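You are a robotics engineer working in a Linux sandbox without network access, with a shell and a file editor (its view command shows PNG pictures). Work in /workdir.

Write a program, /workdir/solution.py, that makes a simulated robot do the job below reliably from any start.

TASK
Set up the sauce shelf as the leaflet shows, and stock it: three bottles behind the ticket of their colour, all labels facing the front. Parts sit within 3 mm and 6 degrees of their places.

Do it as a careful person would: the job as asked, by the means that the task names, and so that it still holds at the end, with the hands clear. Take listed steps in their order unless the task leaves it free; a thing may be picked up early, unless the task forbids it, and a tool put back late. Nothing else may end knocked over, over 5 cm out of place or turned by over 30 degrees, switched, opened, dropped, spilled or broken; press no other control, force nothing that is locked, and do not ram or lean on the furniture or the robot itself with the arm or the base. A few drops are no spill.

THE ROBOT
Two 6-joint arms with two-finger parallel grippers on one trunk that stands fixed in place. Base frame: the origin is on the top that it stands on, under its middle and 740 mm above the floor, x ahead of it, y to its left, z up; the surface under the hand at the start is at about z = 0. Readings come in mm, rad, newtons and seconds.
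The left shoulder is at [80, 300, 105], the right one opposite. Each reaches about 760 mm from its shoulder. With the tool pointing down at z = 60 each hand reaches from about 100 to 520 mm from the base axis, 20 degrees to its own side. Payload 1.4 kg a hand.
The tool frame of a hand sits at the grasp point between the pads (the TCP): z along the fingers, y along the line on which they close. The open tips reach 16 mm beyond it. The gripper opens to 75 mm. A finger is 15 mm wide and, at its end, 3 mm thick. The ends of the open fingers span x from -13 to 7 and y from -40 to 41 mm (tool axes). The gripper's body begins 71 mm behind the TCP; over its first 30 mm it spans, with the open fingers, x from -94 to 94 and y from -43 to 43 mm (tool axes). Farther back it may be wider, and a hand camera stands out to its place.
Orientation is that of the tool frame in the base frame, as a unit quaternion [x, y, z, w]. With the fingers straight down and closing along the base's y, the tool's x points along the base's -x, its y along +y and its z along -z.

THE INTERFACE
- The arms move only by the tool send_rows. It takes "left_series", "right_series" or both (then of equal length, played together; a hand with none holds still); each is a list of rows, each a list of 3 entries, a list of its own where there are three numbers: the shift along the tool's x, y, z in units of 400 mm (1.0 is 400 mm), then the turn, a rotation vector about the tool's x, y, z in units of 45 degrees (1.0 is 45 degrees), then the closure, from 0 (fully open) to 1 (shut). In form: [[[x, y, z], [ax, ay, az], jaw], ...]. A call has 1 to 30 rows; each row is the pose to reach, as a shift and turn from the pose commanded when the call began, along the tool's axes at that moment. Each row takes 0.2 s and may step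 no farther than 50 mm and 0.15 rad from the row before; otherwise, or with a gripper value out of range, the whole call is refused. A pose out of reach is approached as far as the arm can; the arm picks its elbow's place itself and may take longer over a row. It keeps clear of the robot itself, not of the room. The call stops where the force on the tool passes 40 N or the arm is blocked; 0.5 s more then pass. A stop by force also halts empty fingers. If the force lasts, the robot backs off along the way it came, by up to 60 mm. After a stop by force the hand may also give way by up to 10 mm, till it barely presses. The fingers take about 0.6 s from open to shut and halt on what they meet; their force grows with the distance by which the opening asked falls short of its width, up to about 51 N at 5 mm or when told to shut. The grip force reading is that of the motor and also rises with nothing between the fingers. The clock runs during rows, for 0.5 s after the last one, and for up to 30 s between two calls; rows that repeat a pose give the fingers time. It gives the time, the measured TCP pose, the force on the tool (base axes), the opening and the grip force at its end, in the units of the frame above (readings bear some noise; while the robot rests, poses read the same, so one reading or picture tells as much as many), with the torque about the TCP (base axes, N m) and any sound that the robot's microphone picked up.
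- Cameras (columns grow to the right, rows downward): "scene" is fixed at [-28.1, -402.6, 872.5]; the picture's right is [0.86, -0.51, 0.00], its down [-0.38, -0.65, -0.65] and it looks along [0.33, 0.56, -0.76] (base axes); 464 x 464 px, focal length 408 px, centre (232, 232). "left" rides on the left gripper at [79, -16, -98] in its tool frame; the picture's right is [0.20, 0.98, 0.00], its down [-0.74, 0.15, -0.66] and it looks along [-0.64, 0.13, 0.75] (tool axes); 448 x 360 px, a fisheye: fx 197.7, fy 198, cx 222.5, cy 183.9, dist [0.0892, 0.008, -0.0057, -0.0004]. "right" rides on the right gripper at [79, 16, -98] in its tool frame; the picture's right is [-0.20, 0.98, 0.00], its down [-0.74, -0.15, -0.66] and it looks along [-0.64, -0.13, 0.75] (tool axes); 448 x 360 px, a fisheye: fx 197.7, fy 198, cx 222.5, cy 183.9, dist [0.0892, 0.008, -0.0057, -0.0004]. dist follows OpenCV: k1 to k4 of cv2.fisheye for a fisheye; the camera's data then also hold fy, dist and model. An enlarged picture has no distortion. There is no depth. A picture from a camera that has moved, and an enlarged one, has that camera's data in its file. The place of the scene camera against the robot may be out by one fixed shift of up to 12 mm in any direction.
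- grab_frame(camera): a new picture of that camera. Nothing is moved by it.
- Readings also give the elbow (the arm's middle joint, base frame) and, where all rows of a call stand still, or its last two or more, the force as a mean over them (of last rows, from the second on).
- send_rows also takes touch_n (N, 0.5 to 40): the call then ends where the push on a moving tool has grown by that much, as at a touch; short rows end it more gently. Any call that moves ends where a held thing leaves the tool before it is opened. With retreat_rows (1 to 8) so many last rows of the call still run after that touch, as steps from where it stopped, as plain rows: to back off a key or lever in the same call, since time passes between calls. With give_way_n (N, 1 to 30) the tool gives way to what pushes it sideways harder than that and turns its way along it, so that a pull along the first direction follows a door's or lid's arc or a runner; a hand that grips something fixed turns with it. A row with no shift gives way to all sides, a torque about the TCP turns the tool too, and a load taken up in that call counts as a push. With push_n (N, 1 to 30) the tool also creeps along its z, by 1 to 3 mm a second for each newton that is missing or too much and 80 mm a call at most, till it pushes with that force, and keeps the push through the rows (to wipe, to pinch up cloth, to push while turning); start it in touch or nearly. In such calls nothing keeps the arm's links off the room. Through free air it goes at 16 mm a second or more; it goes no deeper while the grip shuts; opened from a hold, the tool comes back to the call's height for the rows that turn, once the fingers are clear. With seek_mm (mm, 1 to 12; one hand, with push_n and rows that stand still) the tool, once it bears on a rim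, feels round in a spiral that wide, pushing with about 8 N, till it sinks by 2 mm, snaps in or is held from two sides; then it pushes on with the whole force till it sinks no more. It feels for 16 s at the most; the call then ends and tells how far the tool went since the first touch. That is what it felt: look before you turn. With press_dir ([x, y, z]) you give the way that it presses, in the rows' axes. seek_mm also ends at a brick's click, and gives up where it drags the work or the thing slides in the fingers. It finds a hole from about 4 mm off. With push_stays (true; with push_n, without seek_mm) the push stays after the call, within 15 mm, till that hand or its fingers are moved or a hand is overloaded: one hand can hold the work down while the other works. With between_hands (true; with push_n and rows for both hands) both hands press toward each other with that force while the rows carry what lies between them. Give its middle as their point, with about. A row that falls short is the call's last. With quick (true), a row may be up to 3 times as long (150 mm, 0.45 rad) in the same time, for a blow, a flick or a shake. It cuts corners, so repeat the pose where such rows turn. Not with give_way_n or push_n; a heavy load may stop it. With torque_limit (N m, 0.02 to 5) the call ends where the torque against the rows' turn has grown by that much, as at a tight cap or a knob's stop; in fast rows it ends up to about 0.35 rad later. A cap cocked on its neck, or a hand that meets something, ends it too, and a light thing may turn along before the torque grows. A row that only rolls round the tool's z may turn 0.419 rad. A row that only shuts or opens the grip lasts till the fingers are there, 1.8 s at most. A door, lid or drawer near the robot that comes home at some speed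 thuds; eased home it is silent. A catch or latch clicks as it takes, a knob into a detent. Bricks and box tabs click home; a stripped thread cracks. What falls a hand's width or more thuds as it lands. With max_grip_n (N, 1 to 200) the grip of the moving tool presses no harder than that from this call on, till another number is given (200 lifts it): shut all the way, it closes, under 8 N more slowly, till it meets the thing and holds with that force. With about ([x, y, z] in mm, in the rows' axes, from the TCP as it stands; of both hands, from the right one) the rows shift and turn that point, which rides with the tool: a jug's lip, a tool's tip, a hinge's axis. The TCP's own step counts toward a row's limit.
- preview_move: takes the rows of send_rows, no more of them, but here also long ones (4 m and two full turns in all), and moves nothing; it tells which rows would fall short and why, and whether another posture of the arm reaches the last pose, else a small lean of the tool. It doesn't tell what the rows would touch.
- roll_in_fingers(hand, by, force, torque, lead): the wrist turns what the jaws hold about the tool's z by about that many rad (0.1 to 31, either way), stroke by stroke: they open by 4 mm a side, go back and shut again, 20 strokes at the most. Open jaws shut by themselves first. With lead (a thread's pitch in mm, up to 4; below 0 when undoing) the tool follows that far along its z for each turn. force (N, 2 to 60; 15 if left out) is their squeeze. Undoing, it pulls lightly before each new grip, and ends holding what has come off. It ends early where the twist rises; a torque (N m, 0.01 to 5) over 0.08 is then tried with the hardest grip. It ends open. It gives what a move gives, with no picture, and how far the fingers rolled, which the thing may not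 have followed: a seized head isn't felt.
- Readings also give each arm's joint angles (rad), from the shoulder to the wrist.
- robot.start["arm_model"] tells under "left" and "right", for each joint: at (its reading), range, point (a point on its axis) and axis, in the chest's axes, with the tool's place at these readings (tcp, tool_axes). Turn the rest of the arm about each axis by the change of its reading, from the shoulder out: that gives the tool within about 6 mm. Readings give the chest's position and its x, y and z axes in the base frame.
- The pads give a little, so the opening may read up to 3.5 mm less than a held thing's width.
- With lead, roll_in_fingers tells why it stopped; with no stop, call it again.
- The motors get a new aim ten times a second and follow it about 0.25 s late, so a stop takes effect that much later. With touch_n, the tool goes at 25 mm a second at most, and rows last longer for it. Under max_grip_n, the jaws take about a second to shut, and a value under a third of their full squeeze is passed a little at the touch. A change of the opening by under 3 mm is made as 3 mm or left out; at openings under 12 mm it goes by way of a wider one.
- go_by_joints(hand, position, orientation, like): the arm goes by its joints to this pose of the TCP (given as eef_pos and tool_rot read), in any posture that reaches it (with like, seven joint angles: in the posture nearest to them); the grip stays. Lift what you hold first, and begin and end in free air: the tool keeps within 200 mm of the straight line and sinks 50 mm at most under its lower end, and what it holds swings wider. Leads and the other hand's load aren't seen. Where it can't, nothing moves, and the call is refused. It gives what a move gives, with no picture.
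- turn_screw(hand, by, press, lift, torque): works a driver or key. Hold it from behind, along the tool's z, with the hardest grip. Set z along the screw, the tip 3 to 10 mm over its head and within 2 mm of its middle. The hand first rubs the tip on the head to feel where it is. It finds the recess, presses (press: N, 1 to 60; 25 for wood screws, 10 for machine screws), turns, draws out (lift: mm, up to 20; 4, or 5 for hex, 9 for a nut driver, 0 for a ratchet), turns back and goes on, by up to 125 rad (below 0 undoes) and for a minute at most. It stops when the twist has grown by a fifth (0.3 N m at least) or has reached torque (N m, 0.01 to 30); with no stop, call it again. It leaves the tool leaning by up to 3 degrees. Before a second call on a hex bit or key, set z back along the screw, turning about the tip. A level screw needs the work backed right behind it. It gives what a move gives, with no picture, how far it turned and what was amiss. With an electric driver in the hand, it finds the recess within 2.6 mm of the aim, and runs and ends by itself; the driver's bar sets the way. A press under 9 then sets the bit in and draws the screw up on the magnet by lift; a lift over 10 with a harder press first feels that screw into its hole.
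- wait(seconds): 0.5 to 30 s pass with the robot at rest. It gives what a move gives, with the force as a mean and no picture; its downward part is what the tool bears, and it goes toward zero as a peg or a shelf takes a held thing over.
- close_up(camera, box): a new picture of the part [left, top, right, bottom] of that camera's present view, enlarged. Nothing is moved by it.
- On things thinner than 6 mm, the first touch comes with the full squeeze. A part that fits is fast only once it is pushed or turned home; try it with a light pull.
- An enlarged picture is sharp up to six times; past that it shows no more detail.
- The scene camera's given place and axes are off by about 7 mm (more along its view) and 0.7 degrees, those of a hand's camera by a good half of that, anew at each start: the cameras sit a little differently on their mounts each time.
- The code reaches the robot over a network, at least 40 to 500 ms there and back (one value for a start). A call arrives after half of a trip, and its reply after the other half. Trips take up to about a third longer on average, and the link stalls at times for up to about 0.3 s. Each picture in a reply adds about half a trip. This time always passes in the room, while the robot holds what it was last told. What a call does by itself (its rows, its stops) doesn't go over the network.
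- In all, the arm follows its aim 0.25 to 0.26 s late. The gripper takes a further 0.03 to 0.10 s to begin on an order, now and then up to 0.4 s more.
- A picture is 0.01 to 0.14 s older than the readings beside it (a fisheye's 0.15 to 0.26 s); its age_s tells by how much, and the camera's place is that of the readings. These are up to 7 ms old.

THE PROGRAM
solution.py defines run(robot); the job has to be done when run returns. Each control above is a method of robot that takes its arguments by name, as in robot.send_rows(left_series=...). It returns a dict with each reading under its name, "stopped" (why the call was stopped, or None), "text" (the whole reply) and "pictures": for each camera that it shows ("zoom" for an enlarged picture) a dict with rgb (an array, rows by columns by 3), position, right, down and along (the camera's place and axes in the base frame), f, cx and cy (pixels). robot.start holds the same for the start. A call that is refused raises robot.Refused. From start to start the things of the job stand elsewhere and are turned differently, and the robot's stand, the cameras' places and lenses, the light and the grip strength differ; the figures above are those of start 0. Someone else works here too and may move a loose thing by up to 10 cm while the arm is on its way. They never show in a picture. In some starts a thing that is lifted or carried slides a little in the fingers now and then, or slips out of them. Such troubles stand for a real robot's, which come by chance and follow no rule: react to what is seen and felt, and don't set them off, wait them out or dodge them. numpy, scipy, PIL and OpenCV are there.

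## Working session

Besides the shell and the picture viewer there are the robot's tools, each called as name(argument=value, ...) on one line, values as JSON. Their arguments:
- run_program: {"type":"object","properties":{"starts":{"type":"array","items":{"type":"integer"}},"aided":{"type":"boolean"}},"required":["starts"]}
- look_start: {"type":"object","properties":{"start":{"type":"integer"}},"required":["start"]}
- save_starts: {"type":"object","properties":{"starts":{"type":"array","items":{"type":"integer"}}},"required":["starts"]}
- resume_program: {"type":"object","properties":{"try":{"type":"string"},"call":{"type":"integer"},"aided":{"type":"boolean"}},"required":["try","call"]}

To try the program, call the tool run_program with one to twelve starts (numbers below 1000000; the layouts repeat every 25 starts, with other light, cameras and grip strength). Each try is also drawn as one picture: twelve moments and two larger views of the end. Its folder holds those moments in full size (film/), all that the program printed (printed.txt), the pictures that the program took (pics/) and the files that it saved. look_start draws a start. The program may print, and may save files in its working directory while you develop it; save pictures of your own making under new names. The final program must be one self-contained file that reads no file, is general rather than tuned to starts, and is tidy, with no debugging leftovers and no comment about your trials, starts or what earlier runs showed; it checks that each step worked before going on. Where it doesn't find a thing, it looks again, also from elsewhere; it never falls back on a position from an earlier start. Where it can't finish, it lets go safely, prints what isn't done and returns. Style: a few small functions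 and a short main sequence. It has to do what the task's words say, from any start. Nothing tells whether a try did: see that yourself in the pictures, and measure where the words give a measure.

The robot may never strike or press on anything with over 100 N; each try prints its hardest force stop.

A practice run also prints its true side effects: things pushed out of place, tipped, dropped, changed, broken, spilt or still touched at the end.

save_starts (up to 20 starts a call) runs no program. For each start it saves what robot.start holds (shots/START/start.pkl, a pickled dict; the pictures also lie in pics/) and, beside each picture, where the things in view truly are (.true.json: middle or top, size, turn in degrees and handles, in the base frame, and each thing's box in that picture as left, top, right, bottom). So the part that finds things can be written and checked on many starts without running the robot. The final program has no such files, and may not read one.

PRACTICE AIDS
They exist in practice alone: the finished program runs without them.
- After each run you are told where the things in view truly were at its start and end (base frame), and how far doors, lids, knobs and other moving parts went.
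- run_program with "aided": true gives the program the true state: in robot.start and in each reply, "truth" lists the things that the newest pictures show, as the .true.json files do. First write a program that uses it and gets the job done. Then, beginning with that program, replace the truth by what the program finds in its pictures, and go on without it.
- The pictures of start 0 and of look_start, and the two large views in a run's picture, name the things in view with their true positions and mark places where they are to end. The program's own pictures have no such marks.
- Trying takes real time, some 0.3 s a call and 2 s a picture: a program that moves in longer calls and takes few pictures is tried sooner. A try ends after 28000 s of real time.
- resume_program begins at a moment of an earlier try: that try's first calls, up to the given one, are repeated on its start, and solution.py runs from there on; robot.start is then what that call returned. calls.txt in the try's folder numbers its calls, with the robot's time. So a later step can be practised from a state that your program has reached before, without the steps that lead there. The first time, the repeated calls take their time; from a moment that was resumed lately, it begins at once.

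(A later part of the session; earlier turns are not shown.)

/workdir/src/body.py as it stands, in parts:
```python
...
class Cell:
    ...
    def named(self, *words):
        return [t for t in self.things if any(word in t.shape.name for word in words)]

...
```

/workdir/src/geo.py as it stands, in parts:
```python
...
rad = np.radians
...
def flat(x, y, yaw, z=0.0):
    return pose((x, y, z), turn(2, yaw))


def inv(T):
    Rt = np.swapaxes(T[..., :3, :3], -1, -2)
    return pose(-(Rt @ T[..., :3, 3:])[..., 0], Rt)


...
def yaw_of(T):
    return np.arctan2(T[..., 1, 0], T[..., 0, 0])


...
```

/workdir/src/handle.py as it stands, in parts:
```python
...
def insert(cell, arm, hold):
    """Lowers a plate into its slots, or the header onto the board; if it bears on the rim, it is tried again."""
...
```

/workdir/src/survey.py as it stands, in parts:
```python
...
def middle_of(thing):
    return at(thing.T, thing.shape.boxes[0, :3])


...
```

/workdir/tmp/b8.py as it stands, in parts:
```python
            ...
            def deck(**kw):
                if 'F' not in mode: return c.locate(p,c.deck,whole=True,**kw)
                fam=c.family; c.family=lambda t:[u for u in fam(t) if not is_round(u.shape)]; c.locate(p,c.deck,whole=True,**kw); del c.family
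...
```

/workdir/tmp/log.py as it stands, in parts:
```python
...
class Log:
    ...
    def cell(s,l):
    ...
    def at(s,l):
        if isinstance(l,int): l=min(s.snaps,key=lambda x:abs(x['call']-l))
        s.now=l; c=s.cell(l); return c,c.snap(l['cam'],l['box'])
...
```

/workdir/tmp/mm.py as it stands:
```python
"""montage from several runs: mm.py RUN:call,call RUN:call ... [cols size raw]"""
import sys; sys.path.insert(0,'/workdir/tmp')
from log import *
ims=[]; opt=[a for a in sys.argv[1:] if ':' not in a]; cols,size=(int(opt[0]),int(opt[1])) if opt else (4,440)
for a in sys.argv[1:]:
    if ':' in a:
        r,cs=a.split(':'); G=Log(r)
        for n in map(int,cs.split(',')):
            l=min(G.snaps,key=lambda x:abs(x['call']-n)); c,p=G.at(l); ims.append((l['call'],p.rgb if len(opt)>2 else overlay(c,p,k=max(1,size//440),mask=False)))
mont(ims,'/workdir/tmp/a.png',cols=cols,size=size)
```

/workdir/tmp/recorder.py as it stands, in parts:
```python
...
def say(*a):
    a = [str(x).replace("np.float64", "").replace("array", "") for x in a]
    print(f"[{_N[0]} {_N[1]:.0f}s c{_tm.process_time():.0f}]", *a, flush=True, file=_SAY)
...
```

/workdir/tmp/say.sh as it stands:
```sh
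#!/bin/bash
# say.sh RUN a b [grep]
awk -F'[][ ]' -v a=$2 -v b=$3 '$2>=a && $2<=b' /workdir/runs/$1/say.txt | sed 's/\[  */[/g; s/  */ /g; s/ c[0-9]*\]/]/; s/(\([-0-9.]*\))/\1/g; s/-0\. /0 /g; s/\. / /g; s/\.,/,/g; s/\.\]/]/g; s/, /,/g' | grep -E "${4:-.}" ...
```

```bash
cd /workdir && cat > tmp/h1.py <<'E'
"""belief vs truth of header on board over time: h1.py RUN a b"""
import sys; sys.path.insert(0,'/workdir/tmp')
from log import *
np.set_printoptions(precision=1,suppress=True,linewidth=200)
G=Log(sys.argv[1]); a,b=map(int,sys.argv[2:4]); S=[l for l in G.L if 'state' in l]; last={}
for l,n in zip(S,S[1:]):
    if l['kind']!='snap': continue
    for t in l['truth'] or []: last[t['name']]=t
    if not a<=l['call']<=b: continue
    c=G.cell(n if n['call']<=l['call']+1 else l); D=inv(c.deck.T); h,bd=c.named('header')[0],c.named('board')[0]
    H,B,K=last['header sign'],last['back board'],last['shelf deck']; TD=inv(flat(*K['centre'][:2],rad(K['yaw'])))
    print(l['call'],l['cam'][0],l['by'][-2][:12],'after' if n['call']<=l['call']+1 else 'befor','bel',at(D,middle_of(h))-(0,89.2,197),f"{(np.degrees(yaw_of(D@h.T))+90)%180-90:.1f}",'true',at(TD,H['centre'])-(0,89.2,197),(H['yaw']-K['yaw']+90)%180-90,'| board bel',at(D,at(bd.T,(0,0,63)))-(0,89.2,99),'true',at(TD,B['centre'])-(0,89.2,99),'' if any(t is H for t in l['truth'] or []) else 'stale')
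E
python tmp/h1.py 031_start219 255 410; python tmp/mm.py 031_start219:258,259,260,262,263,270,276,288 4 440
```

```text
255 r glance befor bel [  2.2 -15.6  69.1] -0.2 true [  4.  -13.2  68. ] 0.0 | board bel [ 0. -0. -0.] true [ 0.  -0.2  0. ] 
258 l watch after bel [-0.8 -1.9 32.6] 0.3 true [ 1.  -2.2 29. ] 1.0 | board bel [-0.  0.  0.] true [ 0.  -0.2  0. ] 
259 r look_at_feet after bel [-0.9 -3.6 33.2] -0.2 true [ 1.  -2.2 29. ] 1.0 | board bel [ 0.1  0.5 -0. ] true [ 0.  -0.2  0. ] 
260 l look_at_feet befor bel [-0.9 -3.6 33.2] -0.2 true [ 1.  -2.2 29. ] 1.0 | board bel [ 0.1  0.5 -0. ] true [ 0.  -0.2  0. ] 
262 r look_at_feet after bel [-1.6 -1.3 19.9] 0.7 true [ 1.  -0.2 14. ] 2.0 | board bel [ 0.1  0.1 -0. ] true [ 0.  -0.2  0. ] 
263 l look_at_feet befor bel [-1.6 -1.3 19.9] 0.7 true [ 1.  -0.2 14. ] 2.0 | board bel [ 0.1  0.1 -0. ] true [ 0.  -0.2  0. ] 
269 r look_at_feet after bel [ 1.1  1.4 20.8] -0.1 true [ 3.   1.8 18. ] 1.0 | board bel [ 0.2  0.1 -0. ] true [ 0.  -0.2  0. ] 
270 l look_at_feet befor bel [ 1.1  1.4 20.8] -0.1 true [ 3.   1.8 18. ] 1.0 | board bel [ 0.2  0.1 -0. ] true [ 0.  -0.2  0. ] 
275 r look_at_feet after bel [-1.2 -2.4 17.6] 0.9 true [ 0.  -3.2 15. ] 2.0 | board bel [ 0.3  0.1 -0. ] true [ 0.  -0.2  0. ] 
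276 l look_at_feet befor bel [-1.2 -2.4 17.6] 0.9 true [ 0.  -3.2 15. ] 2.0 | board bel [ 0.3  0.1 -0. ] true [ 0.  -0.2  0. ] 
280 r look_at_feet after bel [-0.5  0.2 17.1] 0.7 true [ 0.  -2.2 16. ] 2.0 | board bel [ 0.3  0.1 -0. ] true [ 0.  -0.2  0. ] 
281 l look_at_feet befor bel [-0.5  0.2 17.1] 0.7 true [ 0.  -2.2 16. ] 2.0 | board bel [ 0.3  0.1 -0. ] true [ 0.  -0.2  0. ] 
287 r look_at_feet after bel [-0.8  0.6 21.5] 0.6 true [-1.  -2.2 19. ] 2.0 | board bel [ 0.4  0.  -0. ] true [ 0.  -0.2  0. ] 
288 l look_at_feet befor bel [-0.8  0.6 21.5] 0.6 true [-1.  -2.2 19. ] 2.0 | board bel [ 0.4  0.  -0. ] true [ 0.  -0.2  0. ] 
308 r look_at_feet after bel [-0.2  0.2 16.9] 0.8 true [ 1.  -1.2 15. ] 2.0 | board bel [ 0.4  0.  -0. ] true [-1.   0.8  0. ] 
309 l look_at_feet befor bel [-0.2  0.2 16.9] 0.8 true [ 1.  -1.2 15. ] 2.0 | board bel [ 0.4  0.  -0. ] true [-1.   0.8  0. ] 
327 r look_at_feet after bel [-2.4 -1.3 17.4] 0.4 true [-1.  -1.2 15. ] 2.0 | board bel [ 0.4  0.  -0. ] true [-1.  -0.2  0. ] 
328 l look_at_feet befor bel [-2.4 -1.3 17.4] 0.4 true [-1.  -1.2 15. ] 2.0 | board bel [ 0.4  0.  -0. ] true [-1.  -0.2  0. ] 
346 r look_at_feet after bel [ 1.5 -1.  16.6] 0.5 true [ 2.  -2.2 15. ] 2.0 | board bel [ 0.3  0.  -0. ] true [ 0.  -0.2  0. ] 
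347 l look_at_feet befor bel [ 1.5 -1.  16.6] 0.5 true [ 2.  -2.2 15. ] 2.0 | board bel [ 0.3  0.  -0. ] true [ 0.  -0.2  0. ] 
365 r look_at_feet after bel [-5.7 -0.5 14.9] 0.6 true [-5.  -2.2 15. ] 2.0 | board bel [ 0.4  0.  -0. ] true [ 0.  -0.2  0. ] 
366 l look_at_feet befor bel [-5.7 -0.5 14.9] 0.6 true [-5.  -2.2 15. ] 2.0 | board bel [ 0.4  0.  -0. ] true [ 0.  -0.2  0. ] 
385 r look_at_feet after bel [-2.8 -1.3 15.4] 0.8 true [-3.  -3.2 15. ] 2.0 | board bel [ 0.4  0.  -0. ] true [ 0.  -0.2  0. ] 
386 l look_at_feet befor bel [-2.8 -1.3 15.4] 0.8 true [-3.  -3.2 15. ] 2.0 | board bel [ 0.4  0.  -0. ] true [ 0.  -0.2  0. ] 
404 r look_at_feet after bel [-6.6 -4.4 13.4] 0.6 true [-3.  -3.2 15. ] 2.0 | board bel [ 0.4  0.2 -0. ] true [-1.  -0.2  0. ] 
405 l look_at_feet befor bel [-6.6 -4.4 13.4] 0.6 true [-3.  -3.2 15. ] 2.0 | board bel [ 0.4  0.2 -0. ] true [-1.  -0.2  0. ] 
410 s w befor bel [-4.   2.6 15. ] -0.3 true [-3.   2.8 15. ] 1.0 | board bel [ 0.3  0.1 -0. ] true [ 0.  -0.2  0. ] 
```

View /workdir/tmp/a.png

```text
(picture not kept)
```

```bash
cd /workdir && python tmp/h1.py 031_start215 270 420 | cut -c1-150; tmp/say.sh 031_start215 262 325 | cut -c1-130; python tmp/mm.py 031_start215:$(grep "locate board" runs/031_start215/say.txt | awk -F'[[ ]' '$2>265 && $2<330 {print $2}' | head -8 | paste -sd,) 4 440
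```

```text
274 l bring_over after bel [-0.6 15.5 36.5] 0.3 true [-0.4 18.  36. ] 0.0 | board bel [-0. -0.  0.] true [-0.3 -0.1  0. ] 
275 l bring_over after bel [ 1.2 15.2 37. ] 0.4 true [-0.4 18.  36. ] 0.0 | board bel [ 0. -0.  0.] true [-0.3 -0.1  0. ] 
276 l glance befor bel [ 1.2 15.2 37. ] 0.4 true [-0.4 18.  36. ] 0.0 | board bel [ 0. -0.  0.] true [-0.3 -0.1  0. ] 
279 r watch after bel [-5.   5.4 26.7] -0.1 true [-1.2  2.  26. ] 0.0 | board bel [ 0. -0.  0.] true [-0.3 -0.1  0. ] 
280 l look_at_feet after bel [-2.8 12.5 26.2] 0.2 true [-1.2  2.  26. ] 0.0 | board bel [-0.   0.5  0. ] true [-0.3 -0.1  0. ] 
281 r look_at_feet befor bel [-2.8 12.5 26.2] 0.2 true [-1.2  2.  26. ] 0.0 | board bel [-0.   0.5  0. ] true [-0.3 -0.1  0. ] 
283 l look_at_feet after bel [ 2.1  2.6 14.6] 0.3 true [ 7.3 -7.5 14. ] 1.0 | board bel [-0.1  0.2  0. ] true [-0.3 -0.1  0. ] 
284 r look_at_feet befor bel [ 2.1  2.6 14.6] 0.3 true [ 7.3 -7.5 14. ] 1.0 | board bel [-0.1  0.2  0. ] true [-0.3 -0.1  0. ] 
292 l look_at_feet after bel [-3.2  2.8 -3.5] -0.1 true [ 4.3 -7.3 -5. ] 0.0 | board bel [-0.1 -0.   0. ] true [-0.3  0.9  0. ] 
293 r look_at_feet befor bel [-3.2  2.8 -3.5] -0.1 true [ 4.3 -7.3 -5. ] 0.0 | board bel [-0.1 -0.   0. ] true [-0.3  0.9  0. ] 
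296 l look_at_feet after bel [ 8.6  0.8 14.1] 0.2 true [ 9.2 -8.6 14. ] 0.0 | board bel [-0.1  0.3  0. ] true [-0.3  0.9  0. ] 
297 r look_at_feet befor bel [ 8.6  0.8 14.1] 0.2 true [ 9.2 -8.6 14. ] 0.0 | board bel [-0.1  0.3  0. ] true [-0.3  0.9  0. ] 
304 l look_at_feet after bel [-1.6  3.  -5.4] 0.0 true [ 1.3 -7.2 -6. ] 0.0 | board bel [-0.2  0.2  0. ] true [-0.3  0.9  0. ] 
305 r look_at_feet befor bel [-1.6  3.  -5.4] 0.0 true [ 1.3 -7.2 -6. ] 0.0 | board bel [-0.2  0.2  0. ] true [-0.3  0.9  0. ] 
308 l look_at_feet after bel [-0.5  0.9 16.4] -0.3 true [ 1.2 -8.2 15. ] -1.0 | board bel [-0.2  0.3  0. ] true [-0.3  0.9  0. ] 
309 r look_at_feet befor bel [-0.5  0.9 16.4] -0.3 true [ 1.2 -8.2 15. ] -1.0 | board bel [-0.2  0.3  0. ] true [-0.3  0.9  0. ] 
316 l look_at_feet after bel [-0.7  1.8 -5. ] -0.9 true [ 1.2 -8.2 -5. ] -1.0 | board bel [-0.2  0.1  0. ] true [-0.3  0.9  0. ] 
317 r look_at_feet befor bel [-0.7  1.8 -5. ] -0.9 true [ 1.2 -8.2 -5. ] -1.0 | board bel [-0.2  0.1  0. ] true [-0.3  0.9  0. ] 
320 l look_at_feet after bel [ 1.5  3.8 16.3] -0.1 true [ 3.3 -7.3 16. ] 0.0 | board bel [-0.2  0.2  0. ] true [-0.3  0.9  0. ] 
321 r look_at_feet befor bel [ 1.5  3.8 16.3] -0.1 true [ 3.3 -7.3 16. ] 0.0 | board bel [-0.2  0.2  0. ] true [-0.3  0.9  0. ] 
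327 l look_at_feet after bel [-0.3 -0.2 -4.8] -0.4 true [  1.1 -11.1  -3. ] -1.0 | board bel [-0.3  0.1  0.1] true [-0.3  0.9  0. ] 
328 r look_at_feet befor bel [-0.3 -0.2 -4.8] -0.4 true [  1.1 -11.1  -3. ] -1.0 | board bel [-0.3  0.1  0.1] true [-0.3  0.9  0. ] 
331 l look_at_feet after bel [ 0.7  1.8 16.9] -0.1 true [ 2.2 -9.2 18. ] 0.0 | board bel [-0.3  0.1  0.1] true [-0.3  0.9  0. ] 
332 r look_at_feet befor bel [ 0.7  1.8 16.9] -0.1 true [ 2.2 -9.2 18. ] 0.0 | board bel [-0.3  0.1  0.1] true [-0.3  0.9  0. ] 
339 l look_at_feet after bel [ 2.   2.3 -6.9] -0.4 true [ -0.9 -10.   -6. ] -1.0 | board bel [-0.4 -0.1  0.1] true [-0.3  0.9  0. ] 
340 r look_at_feet befor bel [ 2.   2.3 -6.9] -0.4 true [ -0.9 -10.   -6. ] -1.0 | board bel [-0.4 -0.1  0.1] true [-0.3  0.9  0. ] 
349 l look_at_feet after bel [ 1.9  4.  -6.9] -0.3 true [ -0.9 -10.   -7. ] -1.0 | board bel [-0.4 -0.   0.1] true [-0.3 -0.1  0. ] 
350 r look_at_feet befor bel [ 1.9  4.  -6.9] -0.3 true [ -0.9 -10.   -7. ] -1.0 | board bel [-0.4 -0.   0.1] true [-0.3 -0.1  0. ] 
357 l look_at_feet after bel [-3.5 -1.6 -3.3] -0.2 true [ -7.  -12.7  -4. ] -1.0 | board bel [-0.4  0.2  0.1] true [-0.3 -0.1  0. ] 
358 r look_at_feet befor bel [-3.5 -1.6 -3.3] -0.2 true [ -7.  -12.7  -4. ] -1.0 | board bel [-0.4  0.2  0.1] true [-0.3 -0.1  0. ] 
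367 l look_at_feet after bel [-2.5  1.9 -3. ] -0.7 true [ 0.2 -9.1 -1. ] -1.0 | board bel [-0.4  0.   0.2] true [-0.3 -0.1  0. ] 
368 r look_at_feet befor bel [-2.5  1.9 -3. ] -0.7 true [ 0.2 -9.1 -1. ] -1.0 | board bel [-0.4  0.   0.2] true [-0.3 -0.1  0. ] 
371 l look_at_feet after bel [ 1.1  1.9 17.6] -0.2 true [ 3.2 -9.3 19. ] 0.0 | board bel [-0.4 -0.   0.2] true [-0.3 -0.1  0. ] 
372 r look_at_feet befor bel [ 1.1  1.9 17.6] -0.2 true [ 3.2 -9.3 19. ] 0.0 | board bel [-0.4 -0.   0.2] true [-0.3 -0.1  0. ] 
379 l look_at_feet after bel [-1.1 -0.3 -6.2] -0.3 true [  1.  -12.1  -4. ] 0.0 | board bel [-0.4 -0.2  0.2] true [-0.3 -0.1  0. ] 
380 r look_at_feet befor bel [-1.1 -0.3 -6.2] -0.3 true [  1.  -12.1  -4. ] 0.0 | board bel [-0.4 -0.2  0.2] true [-0.3 -0.1  0. ] 
389 l look_at_feet after bel [ 3.4  3.5 -4.2] -0.6 true [  4.1 -10.3  -1. ] -1.0 | board bel [-0.4 -0.2  0.2] true [-0.3 -0.1  0. ] 
390 r look_at_feet befor bel [ 3.4  3.5 -4.2] -0.6 true [  4.1 -10.3  -1. ] -1.0 | board bel [-0.4 -0.2  0.2] true [-0.3 -0.1  0. ] 
397 l look_at_feet after bel [ 5.  -3.8 -0.8] 0.1 true [  2.9 -14.3   0. ] 0.0 | board bel [-0.4 -0.3  0.2] true [-0.3 -0.1  0. ] 
398 r look_at_feet befor bel [ 5.  -3.8 -0.8] 0.1 true [  2.9 -14.3   0. ] 0.0 | board bel [-0.4 -0.3  0.2] true [-0.3 -0.1  0. ] 
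407 l look_at_feet after bel [-2.7  3.  -4.8] -0.0 true [-3.8 -8.9 -3. ] 0.0 | board bel [-0.4 -0.4  0.2] true [-0.3 -0.1  0. ] 
408 r look_at_feet befor bel [-2.7  3.  -4.8] -0.0 true [-3.8 -8.9 -3. ] 0.0 | board bel [-0.4 -0.4  0.2] true [-0.3 -0.1  0. ] 
411 l look_at_feet after bel [-0.7 -2.5 16.6] -0.3 true [ -2. -12.  18.] -1.0 | board bel [-0.4 -0.5  0.2] true [-0.3 -0.1  0. ] 
412 r look_at_feet befor bel [-0.7 -2.5 16.6] -0.3 true [ -2. -12.  18.] -1.0 | board bel [-0.4 -0.5  0.2] true [-0.3 -0.1  0. ] 
419 l look_at_feet after bel [-3.9  2.3 -7.5] -0.5 true [-4.9 -9.8 -4. ] -1.0 | board bel [-0.4 -0.7  0.2] true [-0.3 -0.1  0. ] 
420 r look_at_feet befor bel [-3.9  2.3 -7.5] -0.5 true [-4.9 -9.8 -4. ] -1.0 | board bel [-0.4 -0.7  0.2] true [-0.3 -0.1  0. ] 
[264 454s] locate rack ok [(213,0.77),(215,0.73)] [-5 -0.4 -0.4] [-0.3 0.6 0.3]
[265 454s] locate header ok [(44,0.97),(44,0.97)] [-0.3 0.1 0.3] [0.3 0.1 0 ]
[269 460s] HELD gap 11.5 [-0.7 -0.5 -2.1 0.2 0 -0.1]
[274 474s] locate board NO [(0,0.0),(0,0.0)] [0 0 -0] [0 0 0]
[275 474s] locate deck ok [(134,0.89),(132,0.91)] [-3.2 1 -0.8] [0.2 0.3 -0.1]
[276 474s] locate header ok [(50,1.0),(52,0.99)] [-0.4 -0.3 -0.3] [-0.5 0.5 -0.1]
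[279 482s] locate deck ok [(387,0.61),(386,0.7)] [6.3 -6.8 0.9] [0 -0.3 0.2]
[280 482s] locate board ok [(28,0.82),(0,0.0)] [2.2 8.3 0.5] [0.9 -0.1 -0.1]
[280 482s] locate header ok [(55,0.99),(56,0.99)] [0.4 0 -0.1] [0 0.3 0 ]
[281 482s] locate board NO [(101,0.31)] [0 0 0] [0 0 -0]
[281 482s] locate header ok [(96,0.35),(96,0.91)] [-3.7 -3.9 3.6] [0.2 -0.3 -1 ]
[281 482s] feet 2 [[-7.1,10.0,30.2],[-7.1,7.9,30.2]]
[282 485s] swoop [[-0.0,0.5,18.7],[-0.0,0.1,18.7]] [6 4 5 -4 -7 -2]
[283 485s] locate board NO [(32,0.31),(31,0.32)] [0 0 0] [0 0 -0]
[283 485s] locate header ok [(55,0.7),(54,0.96)] [2.2 1 -4 ] [-0.2 0.7 0.6]
[284 485s] locate board NO [(54,0.58)] [0 0 0] [0 0 0]
[284 485s] locate header ok [(96,0.9),(96,0.93)] [0.1 -1.9 3 ] [-0.1 -0.8 0 ]
[284 485s] feet 2 [[2.3,-0.6,16.8],[2.3,1.3,16.8]]
[285 488s] swoop [[-0.7,-1.0,15.1],[-0.7,-0.6,15.6]] [4 -5 8 -5 -5 -2]
[286 491s] swoop [[1.3,0.5,17.1],[1.3,0.8,16.8]] [3 4 1 -3 -8 -2]
[287 493s] lower 5.0 [[-0.5,-1.4,15.2],[-0.6,-1.1,10.7]]
[288 498s] sinks True [[-4.9,-0.0,3.3],[-5.0,-1.0,1.4]]
[289 500s] lower -2.0 [[-1.8,1.6,-4.2],[-1.8,0.6,-4.1]]
[290 501s] lower -12.0 [[0.0,1.7,-12.8],[0.0,0.8,-12.9]]
[291 503s] lower -2.0 [[-1.2,-0.1,-5.2],[-1.2,-1.0,-7.1]]
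[291 503s] BORNE False
[292 503s] locate board ok [(28,0.75),(0,0.0)] [1.9 2.2 0.6] [0.2 -0.2 -0.1]
[292 503s] locate header ok [(55,0.83),(54,0.93)] [-2.5 1.1 3.2] [0.7 -1.2 0.2]
[293 503s] locate board NO [(33,0.22)] [0 0 -0] [0 0 -0]
[293 503s] locate header NO [(132,0.55),(132,0.54)] [0 0 0] [0 0 0]
[293 503s] feet 2 [[-2.6,1.9,-5.1],[-2.7,2.4,-1.9]]
[295 508s] swoop [[-0.4,0.1,15.5],[-0.4,0.9,15.4]] [1 2 -1 -1 -4 -7]
[296 508s] locate board ok [(28,0.93),(0,0.0)] [2.9 0.7 0.7] [0.4 -0.4 -0.4]
[296 508s] locate header ok [(56,0.94),(57,0.95)] [7.6 -0.6 -0.8] [-0.1 -0.3 -0.2]
[297 508s] locate board NO [(40,0.23)] [0 0 -0] [0 0 0]
[297 508s] locate header ok [(95,0.86),(95,0.82)] [-3.4 -1.9 2.3] [-0.3 -0.4 -0.1]
[297 508s] feet 2 [[6.2,-1.5,13.5],[6.2,0.3,16.7]]
[298 512s] swoop [[0.4,-1.2,15.9],[0.4,-2.3,16.6]] [-1 -4 3 -5 -5 3]
[299 514s] swoop [[0.3,0.8,16.5],[0.3,1.5,15.9]] [-1 2 -4 -1 -4 -2]
[300 516s] lower 5.0 [[-1.6,1.1,5.1],[-1.6,1.2,4.4]]
[300 516s] sinks True [[-1.6,1.1,5.1],[-1.6,1.2,4.4]]
[301 517s] lower -2.0 [[-2.0,0.9,-1.4],[-2.0,0.5,-2.6]]
[302 519s] lower -12.0 [[-2.5,1.2,-11.7],[-2.5,0.4,-13.2]]
[303 521s] lower -2.0 [[-3.3,0.5,-3.3],[-3.4,-0.4,-6.5]]
[303 521s] BORNE False
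[304 521s] locate board ok [(26,0.73),(0,0.0)] [1.7 1.5 0.5] [0.2 -0.2 -0.2]
[304 521s] locate header ok [(53,0.95),(52,0.94)] [0.6 0.1 0 ] [-0.4 0.1 0.3]
[305 521s] locate board NO [(33,0.05)] [0 0 0] [0 0 -0]
[305 521s] locate header NO [(132,0.46),(132,0.53)] [0 0 0] [0 0 0]
[305 521s] feet 2 [[-1.7,0.9,-4.1],[-1.8,1.6,-6.8]]
[307 526s] swoop [[-1.8,0.4,17.1],[-1.8,-0.6,16.4]] [3 0 -1 -1 -2 -1]
[308 526s] locate board ok [(26,0.92),(0,0.0)] [2.2 -0.5 0.3] [0 -0.2 -0.3]
[308 526s] locate header ok [(53,0.95),(54,0.95)] [0.1 -0.2 -0.1] [-0.2 -0.1 -0.1]
[309 526s] locate board NO [(105,0.58)] [0 0 -0] [0 0 0]
[309 526s] locate header ok [(96,0.92),(96,0.92)] [-0.8 -1.1 -0.5] [0 0.1 -0.2]
[309 526s] feet 2 [[-0.7,-0.8,15.7],[-0.7,-1.5,16.3]]
[310 529s] swoop [[-1.0,0.1,16.1],[-1.0,0.8,16.2]] [4 -3 1 1 -2 -8]
[311 532s] swoop [[0.3,-1.0,16.3],[0.3,-1.9,16.4]] [4 -1 -2 4 -6 -1]
[312 534s] lower 5.0 [[0.4,0.8,5.7],[0.4,-0.7,5.6]]
[312 534s] sinks True [[0.4,0.8,5.7],[0.4,-0.7,5.6]]
[313 535s] lower -2.0 [[-0.9,0.1,-1.6],[-0.9,-1.7,-2.1]]
[314 537s] lower -12.0 [[-1.2,0.2,-10.8],[-1.2,-1.7,-11.8]]
[315 538s] lower -2.0 [[-0.8,0.6,-3.9],[-0.9,-1.8,-5.7]]
[315 538s] BORNE False
[316 538s] locate board ok [(26,0.73),(0,0.0)] [0.9 1 0.3] [0 -0.1 0 ]
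[316 538s] locate header ok [(54,0.98),(54,0.98)] [-0.4 0 0.1] [0 0.2 0 ]
[317 538s] locate board NO [(33,0.2)] [0 0 0] [0 0 -0]
[317 538s] locate header NO [(132,0.53),(132,0.53)] [0 0 0] [0 0 0]
[317 538s] feet 2 [[-0.8,1.6,-3.9],[-0.8,-0.9,-6.2]]
[319 544s] swoop [[0.8,0.5,17.4],[0.8,0.6,17.3]] [0 -3 3 -5 -1 1]
[320 544s] locate board ok [(28,0.86),(0,0.0)] [2.1 4 1 ] [0.7 -0.3 -0.2]
[320 544s] locate header ok [(54,0.98),(55,0.98)] [0 -0.1 -0.1] [-0.1 -0.1 0 ]
[321 544s] locate board ok [(104,0.62)] [-0.3 1.1 2.9] [-0.2 0.3 -0.1]
[321 544s] locate header ok [(96,0.9),(96,0.9)] [-0.4 0 -1.1] [-0.1 0.3 0.1]
[321 544s] feet 2 [[2.2,2.8,14.5],[2.2,3.5,14.5]]
[322 547s] swoop [[-0.8,-0.2,16.3],[-0.8,0.3,15.9]] [1 -3 1 0 -1 -3]
[323 549s] lower 5.0 [[-0.7,-0.7,4.4],[-0.7,-0.3,3.9]]
[323 549s] sinks True [[-0.7,-0.7,4.4],[-0.7,-0.3,3.9]]
[324 550s] lower -2.0 [[-1.1,-0.7,-0.2],[-1.1,-1.1,-0.5]]
[325 552s] lower -12.0 [[-0.3,0.1,-11.3],[-0.3,-0.8,-11.4]]
```

View /workdir/tmp/a.png

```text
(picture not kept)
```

```bash
cd /workdir && cat > tmp/h2.py <<'E'
import glob,re,sys
for r in sorted(sum((glob.glob(f'/workdir/runs/{g}') for g in sys.argv[1:]),[])):
    on=False; o=''; g=''
    for l in open(r+'/say.txt'):
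        if ' PLAN ' in l:
            on='PLAN header' in l
            if on: m=re.findall(r"\('(.)', \(?([\d.]+)\)?, \(\[ *(-?\d+)\.,\s*-?\d+\.,\s*(\d+)\.\]\), (-?\d+)",l); g=' '.join(m[-1])
        if on:
            if ' sinks ' in l: o+='T' if 'True' in l else 'f'
            if 'BORNE False' in l: o+='b'
            if 'SETBACK' in l: o+='!'
            if 'SITS' in l: o+='.'
    print(r.split('/')[-1],g,o[:90])
E
python tmp/h2.py '025_*' '026_*' '028_*' '031_*'
```

```text
025_start105 r 0.63 -60 24 90 .
025_start106 r 0.87 0 33 60 .
025_start108 r 0.66 61 42 80 !.
025_start110 r 0.86 -2 50 70 .
025_start111 l 0.91 0 49 50 .
025_start112 r 0.66 61 44 80 .
025_start113 r 0.54 59 45 90 .
025_start115 l 0.67 -90 49 30 .
025_start118 r 0.35 60 42 80 .
025_start119 r 0.63 61 44 80 !..
025_start120 r 0.68 60 26 70 .
025_start123 l 0.96 0 24 30 ..
026_start103 r 0.48 59 42 80 T.
026_start104 l 0.34 0 49 60 T.
026_start107 r 0.21 90 23 90 TfT.
026_start114 l 0.96 0 49 30 T.
026_start117 l 0.92 0 49 30 T.!!!!!!!
026_start121 r 0.77 31 44 70 T.
026_start122 r 0.55 -89 24 90 T.
026_start124 r 0.61 61 48 80 T.
026_start131 r 0.87 -0 34 60 T.
026_start133 r 0.68 61 37 70 fTT.
026_start138 r 0.63 59 47 90 T.
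026_start148 l 0.96 0 49 30 T.
028_start125 r 0.63 62 49 70 !fT.
028_start126 l 0.75 0 49 60 T.
028_start127 r 0.61 60 47 80 !T.
028_start130 r 0.61 -60 26 100 TTTT.
028_start134 l 0.83 0 49 60 T.
028_start140 l 0.67 -90 49 30 T.
028_start141 r 0.82 29 22 50 TTfTT.
028_start142 l 0.92 0 49 30 T.
028_start147 r 0.6 -60 23 100 fT.
028_start156 r 0.85 -1 46 70 T.
028_start158 r 0.75 31 43 70 T.
028_start173 l 0.96 0 49 30 T.
031_start200 r 0.77 30 47 70 !fT.
031_start202 r 0.62 61 49 80 T.
031_start203 r 0.64 61 42 80 T.
031_start205 r 0.66 -61 22 80 TfT.
031_start208 r 0.72 31 44 70 TT.!!!
031_start209 l 0.83 0 49 60 T.
031_start213 r 0.63 61 48 90 T.
031_start215 l 0.62 -90 49 30 TbTbTbTbTbTbTbTbTbTbTbTbTbTbTbTbTbTbTbTbTbTbTbTbTbTbTbTbTb!TbTbTbTbTbTbTbTbTbTbTbTbTbTbTbT
031_start217 l 0.92 0 49 30 T.
031_start219 r 0.02 61 43 82 !fffffffffffffffffffffffffffff!fffffffffffffffffffffffffffff!TfffffffffffTffffffffffffffff
031_start222 r 0.57 -90 24 80 !!T.
031_start223 l 0.96 0 49 30 T.
```

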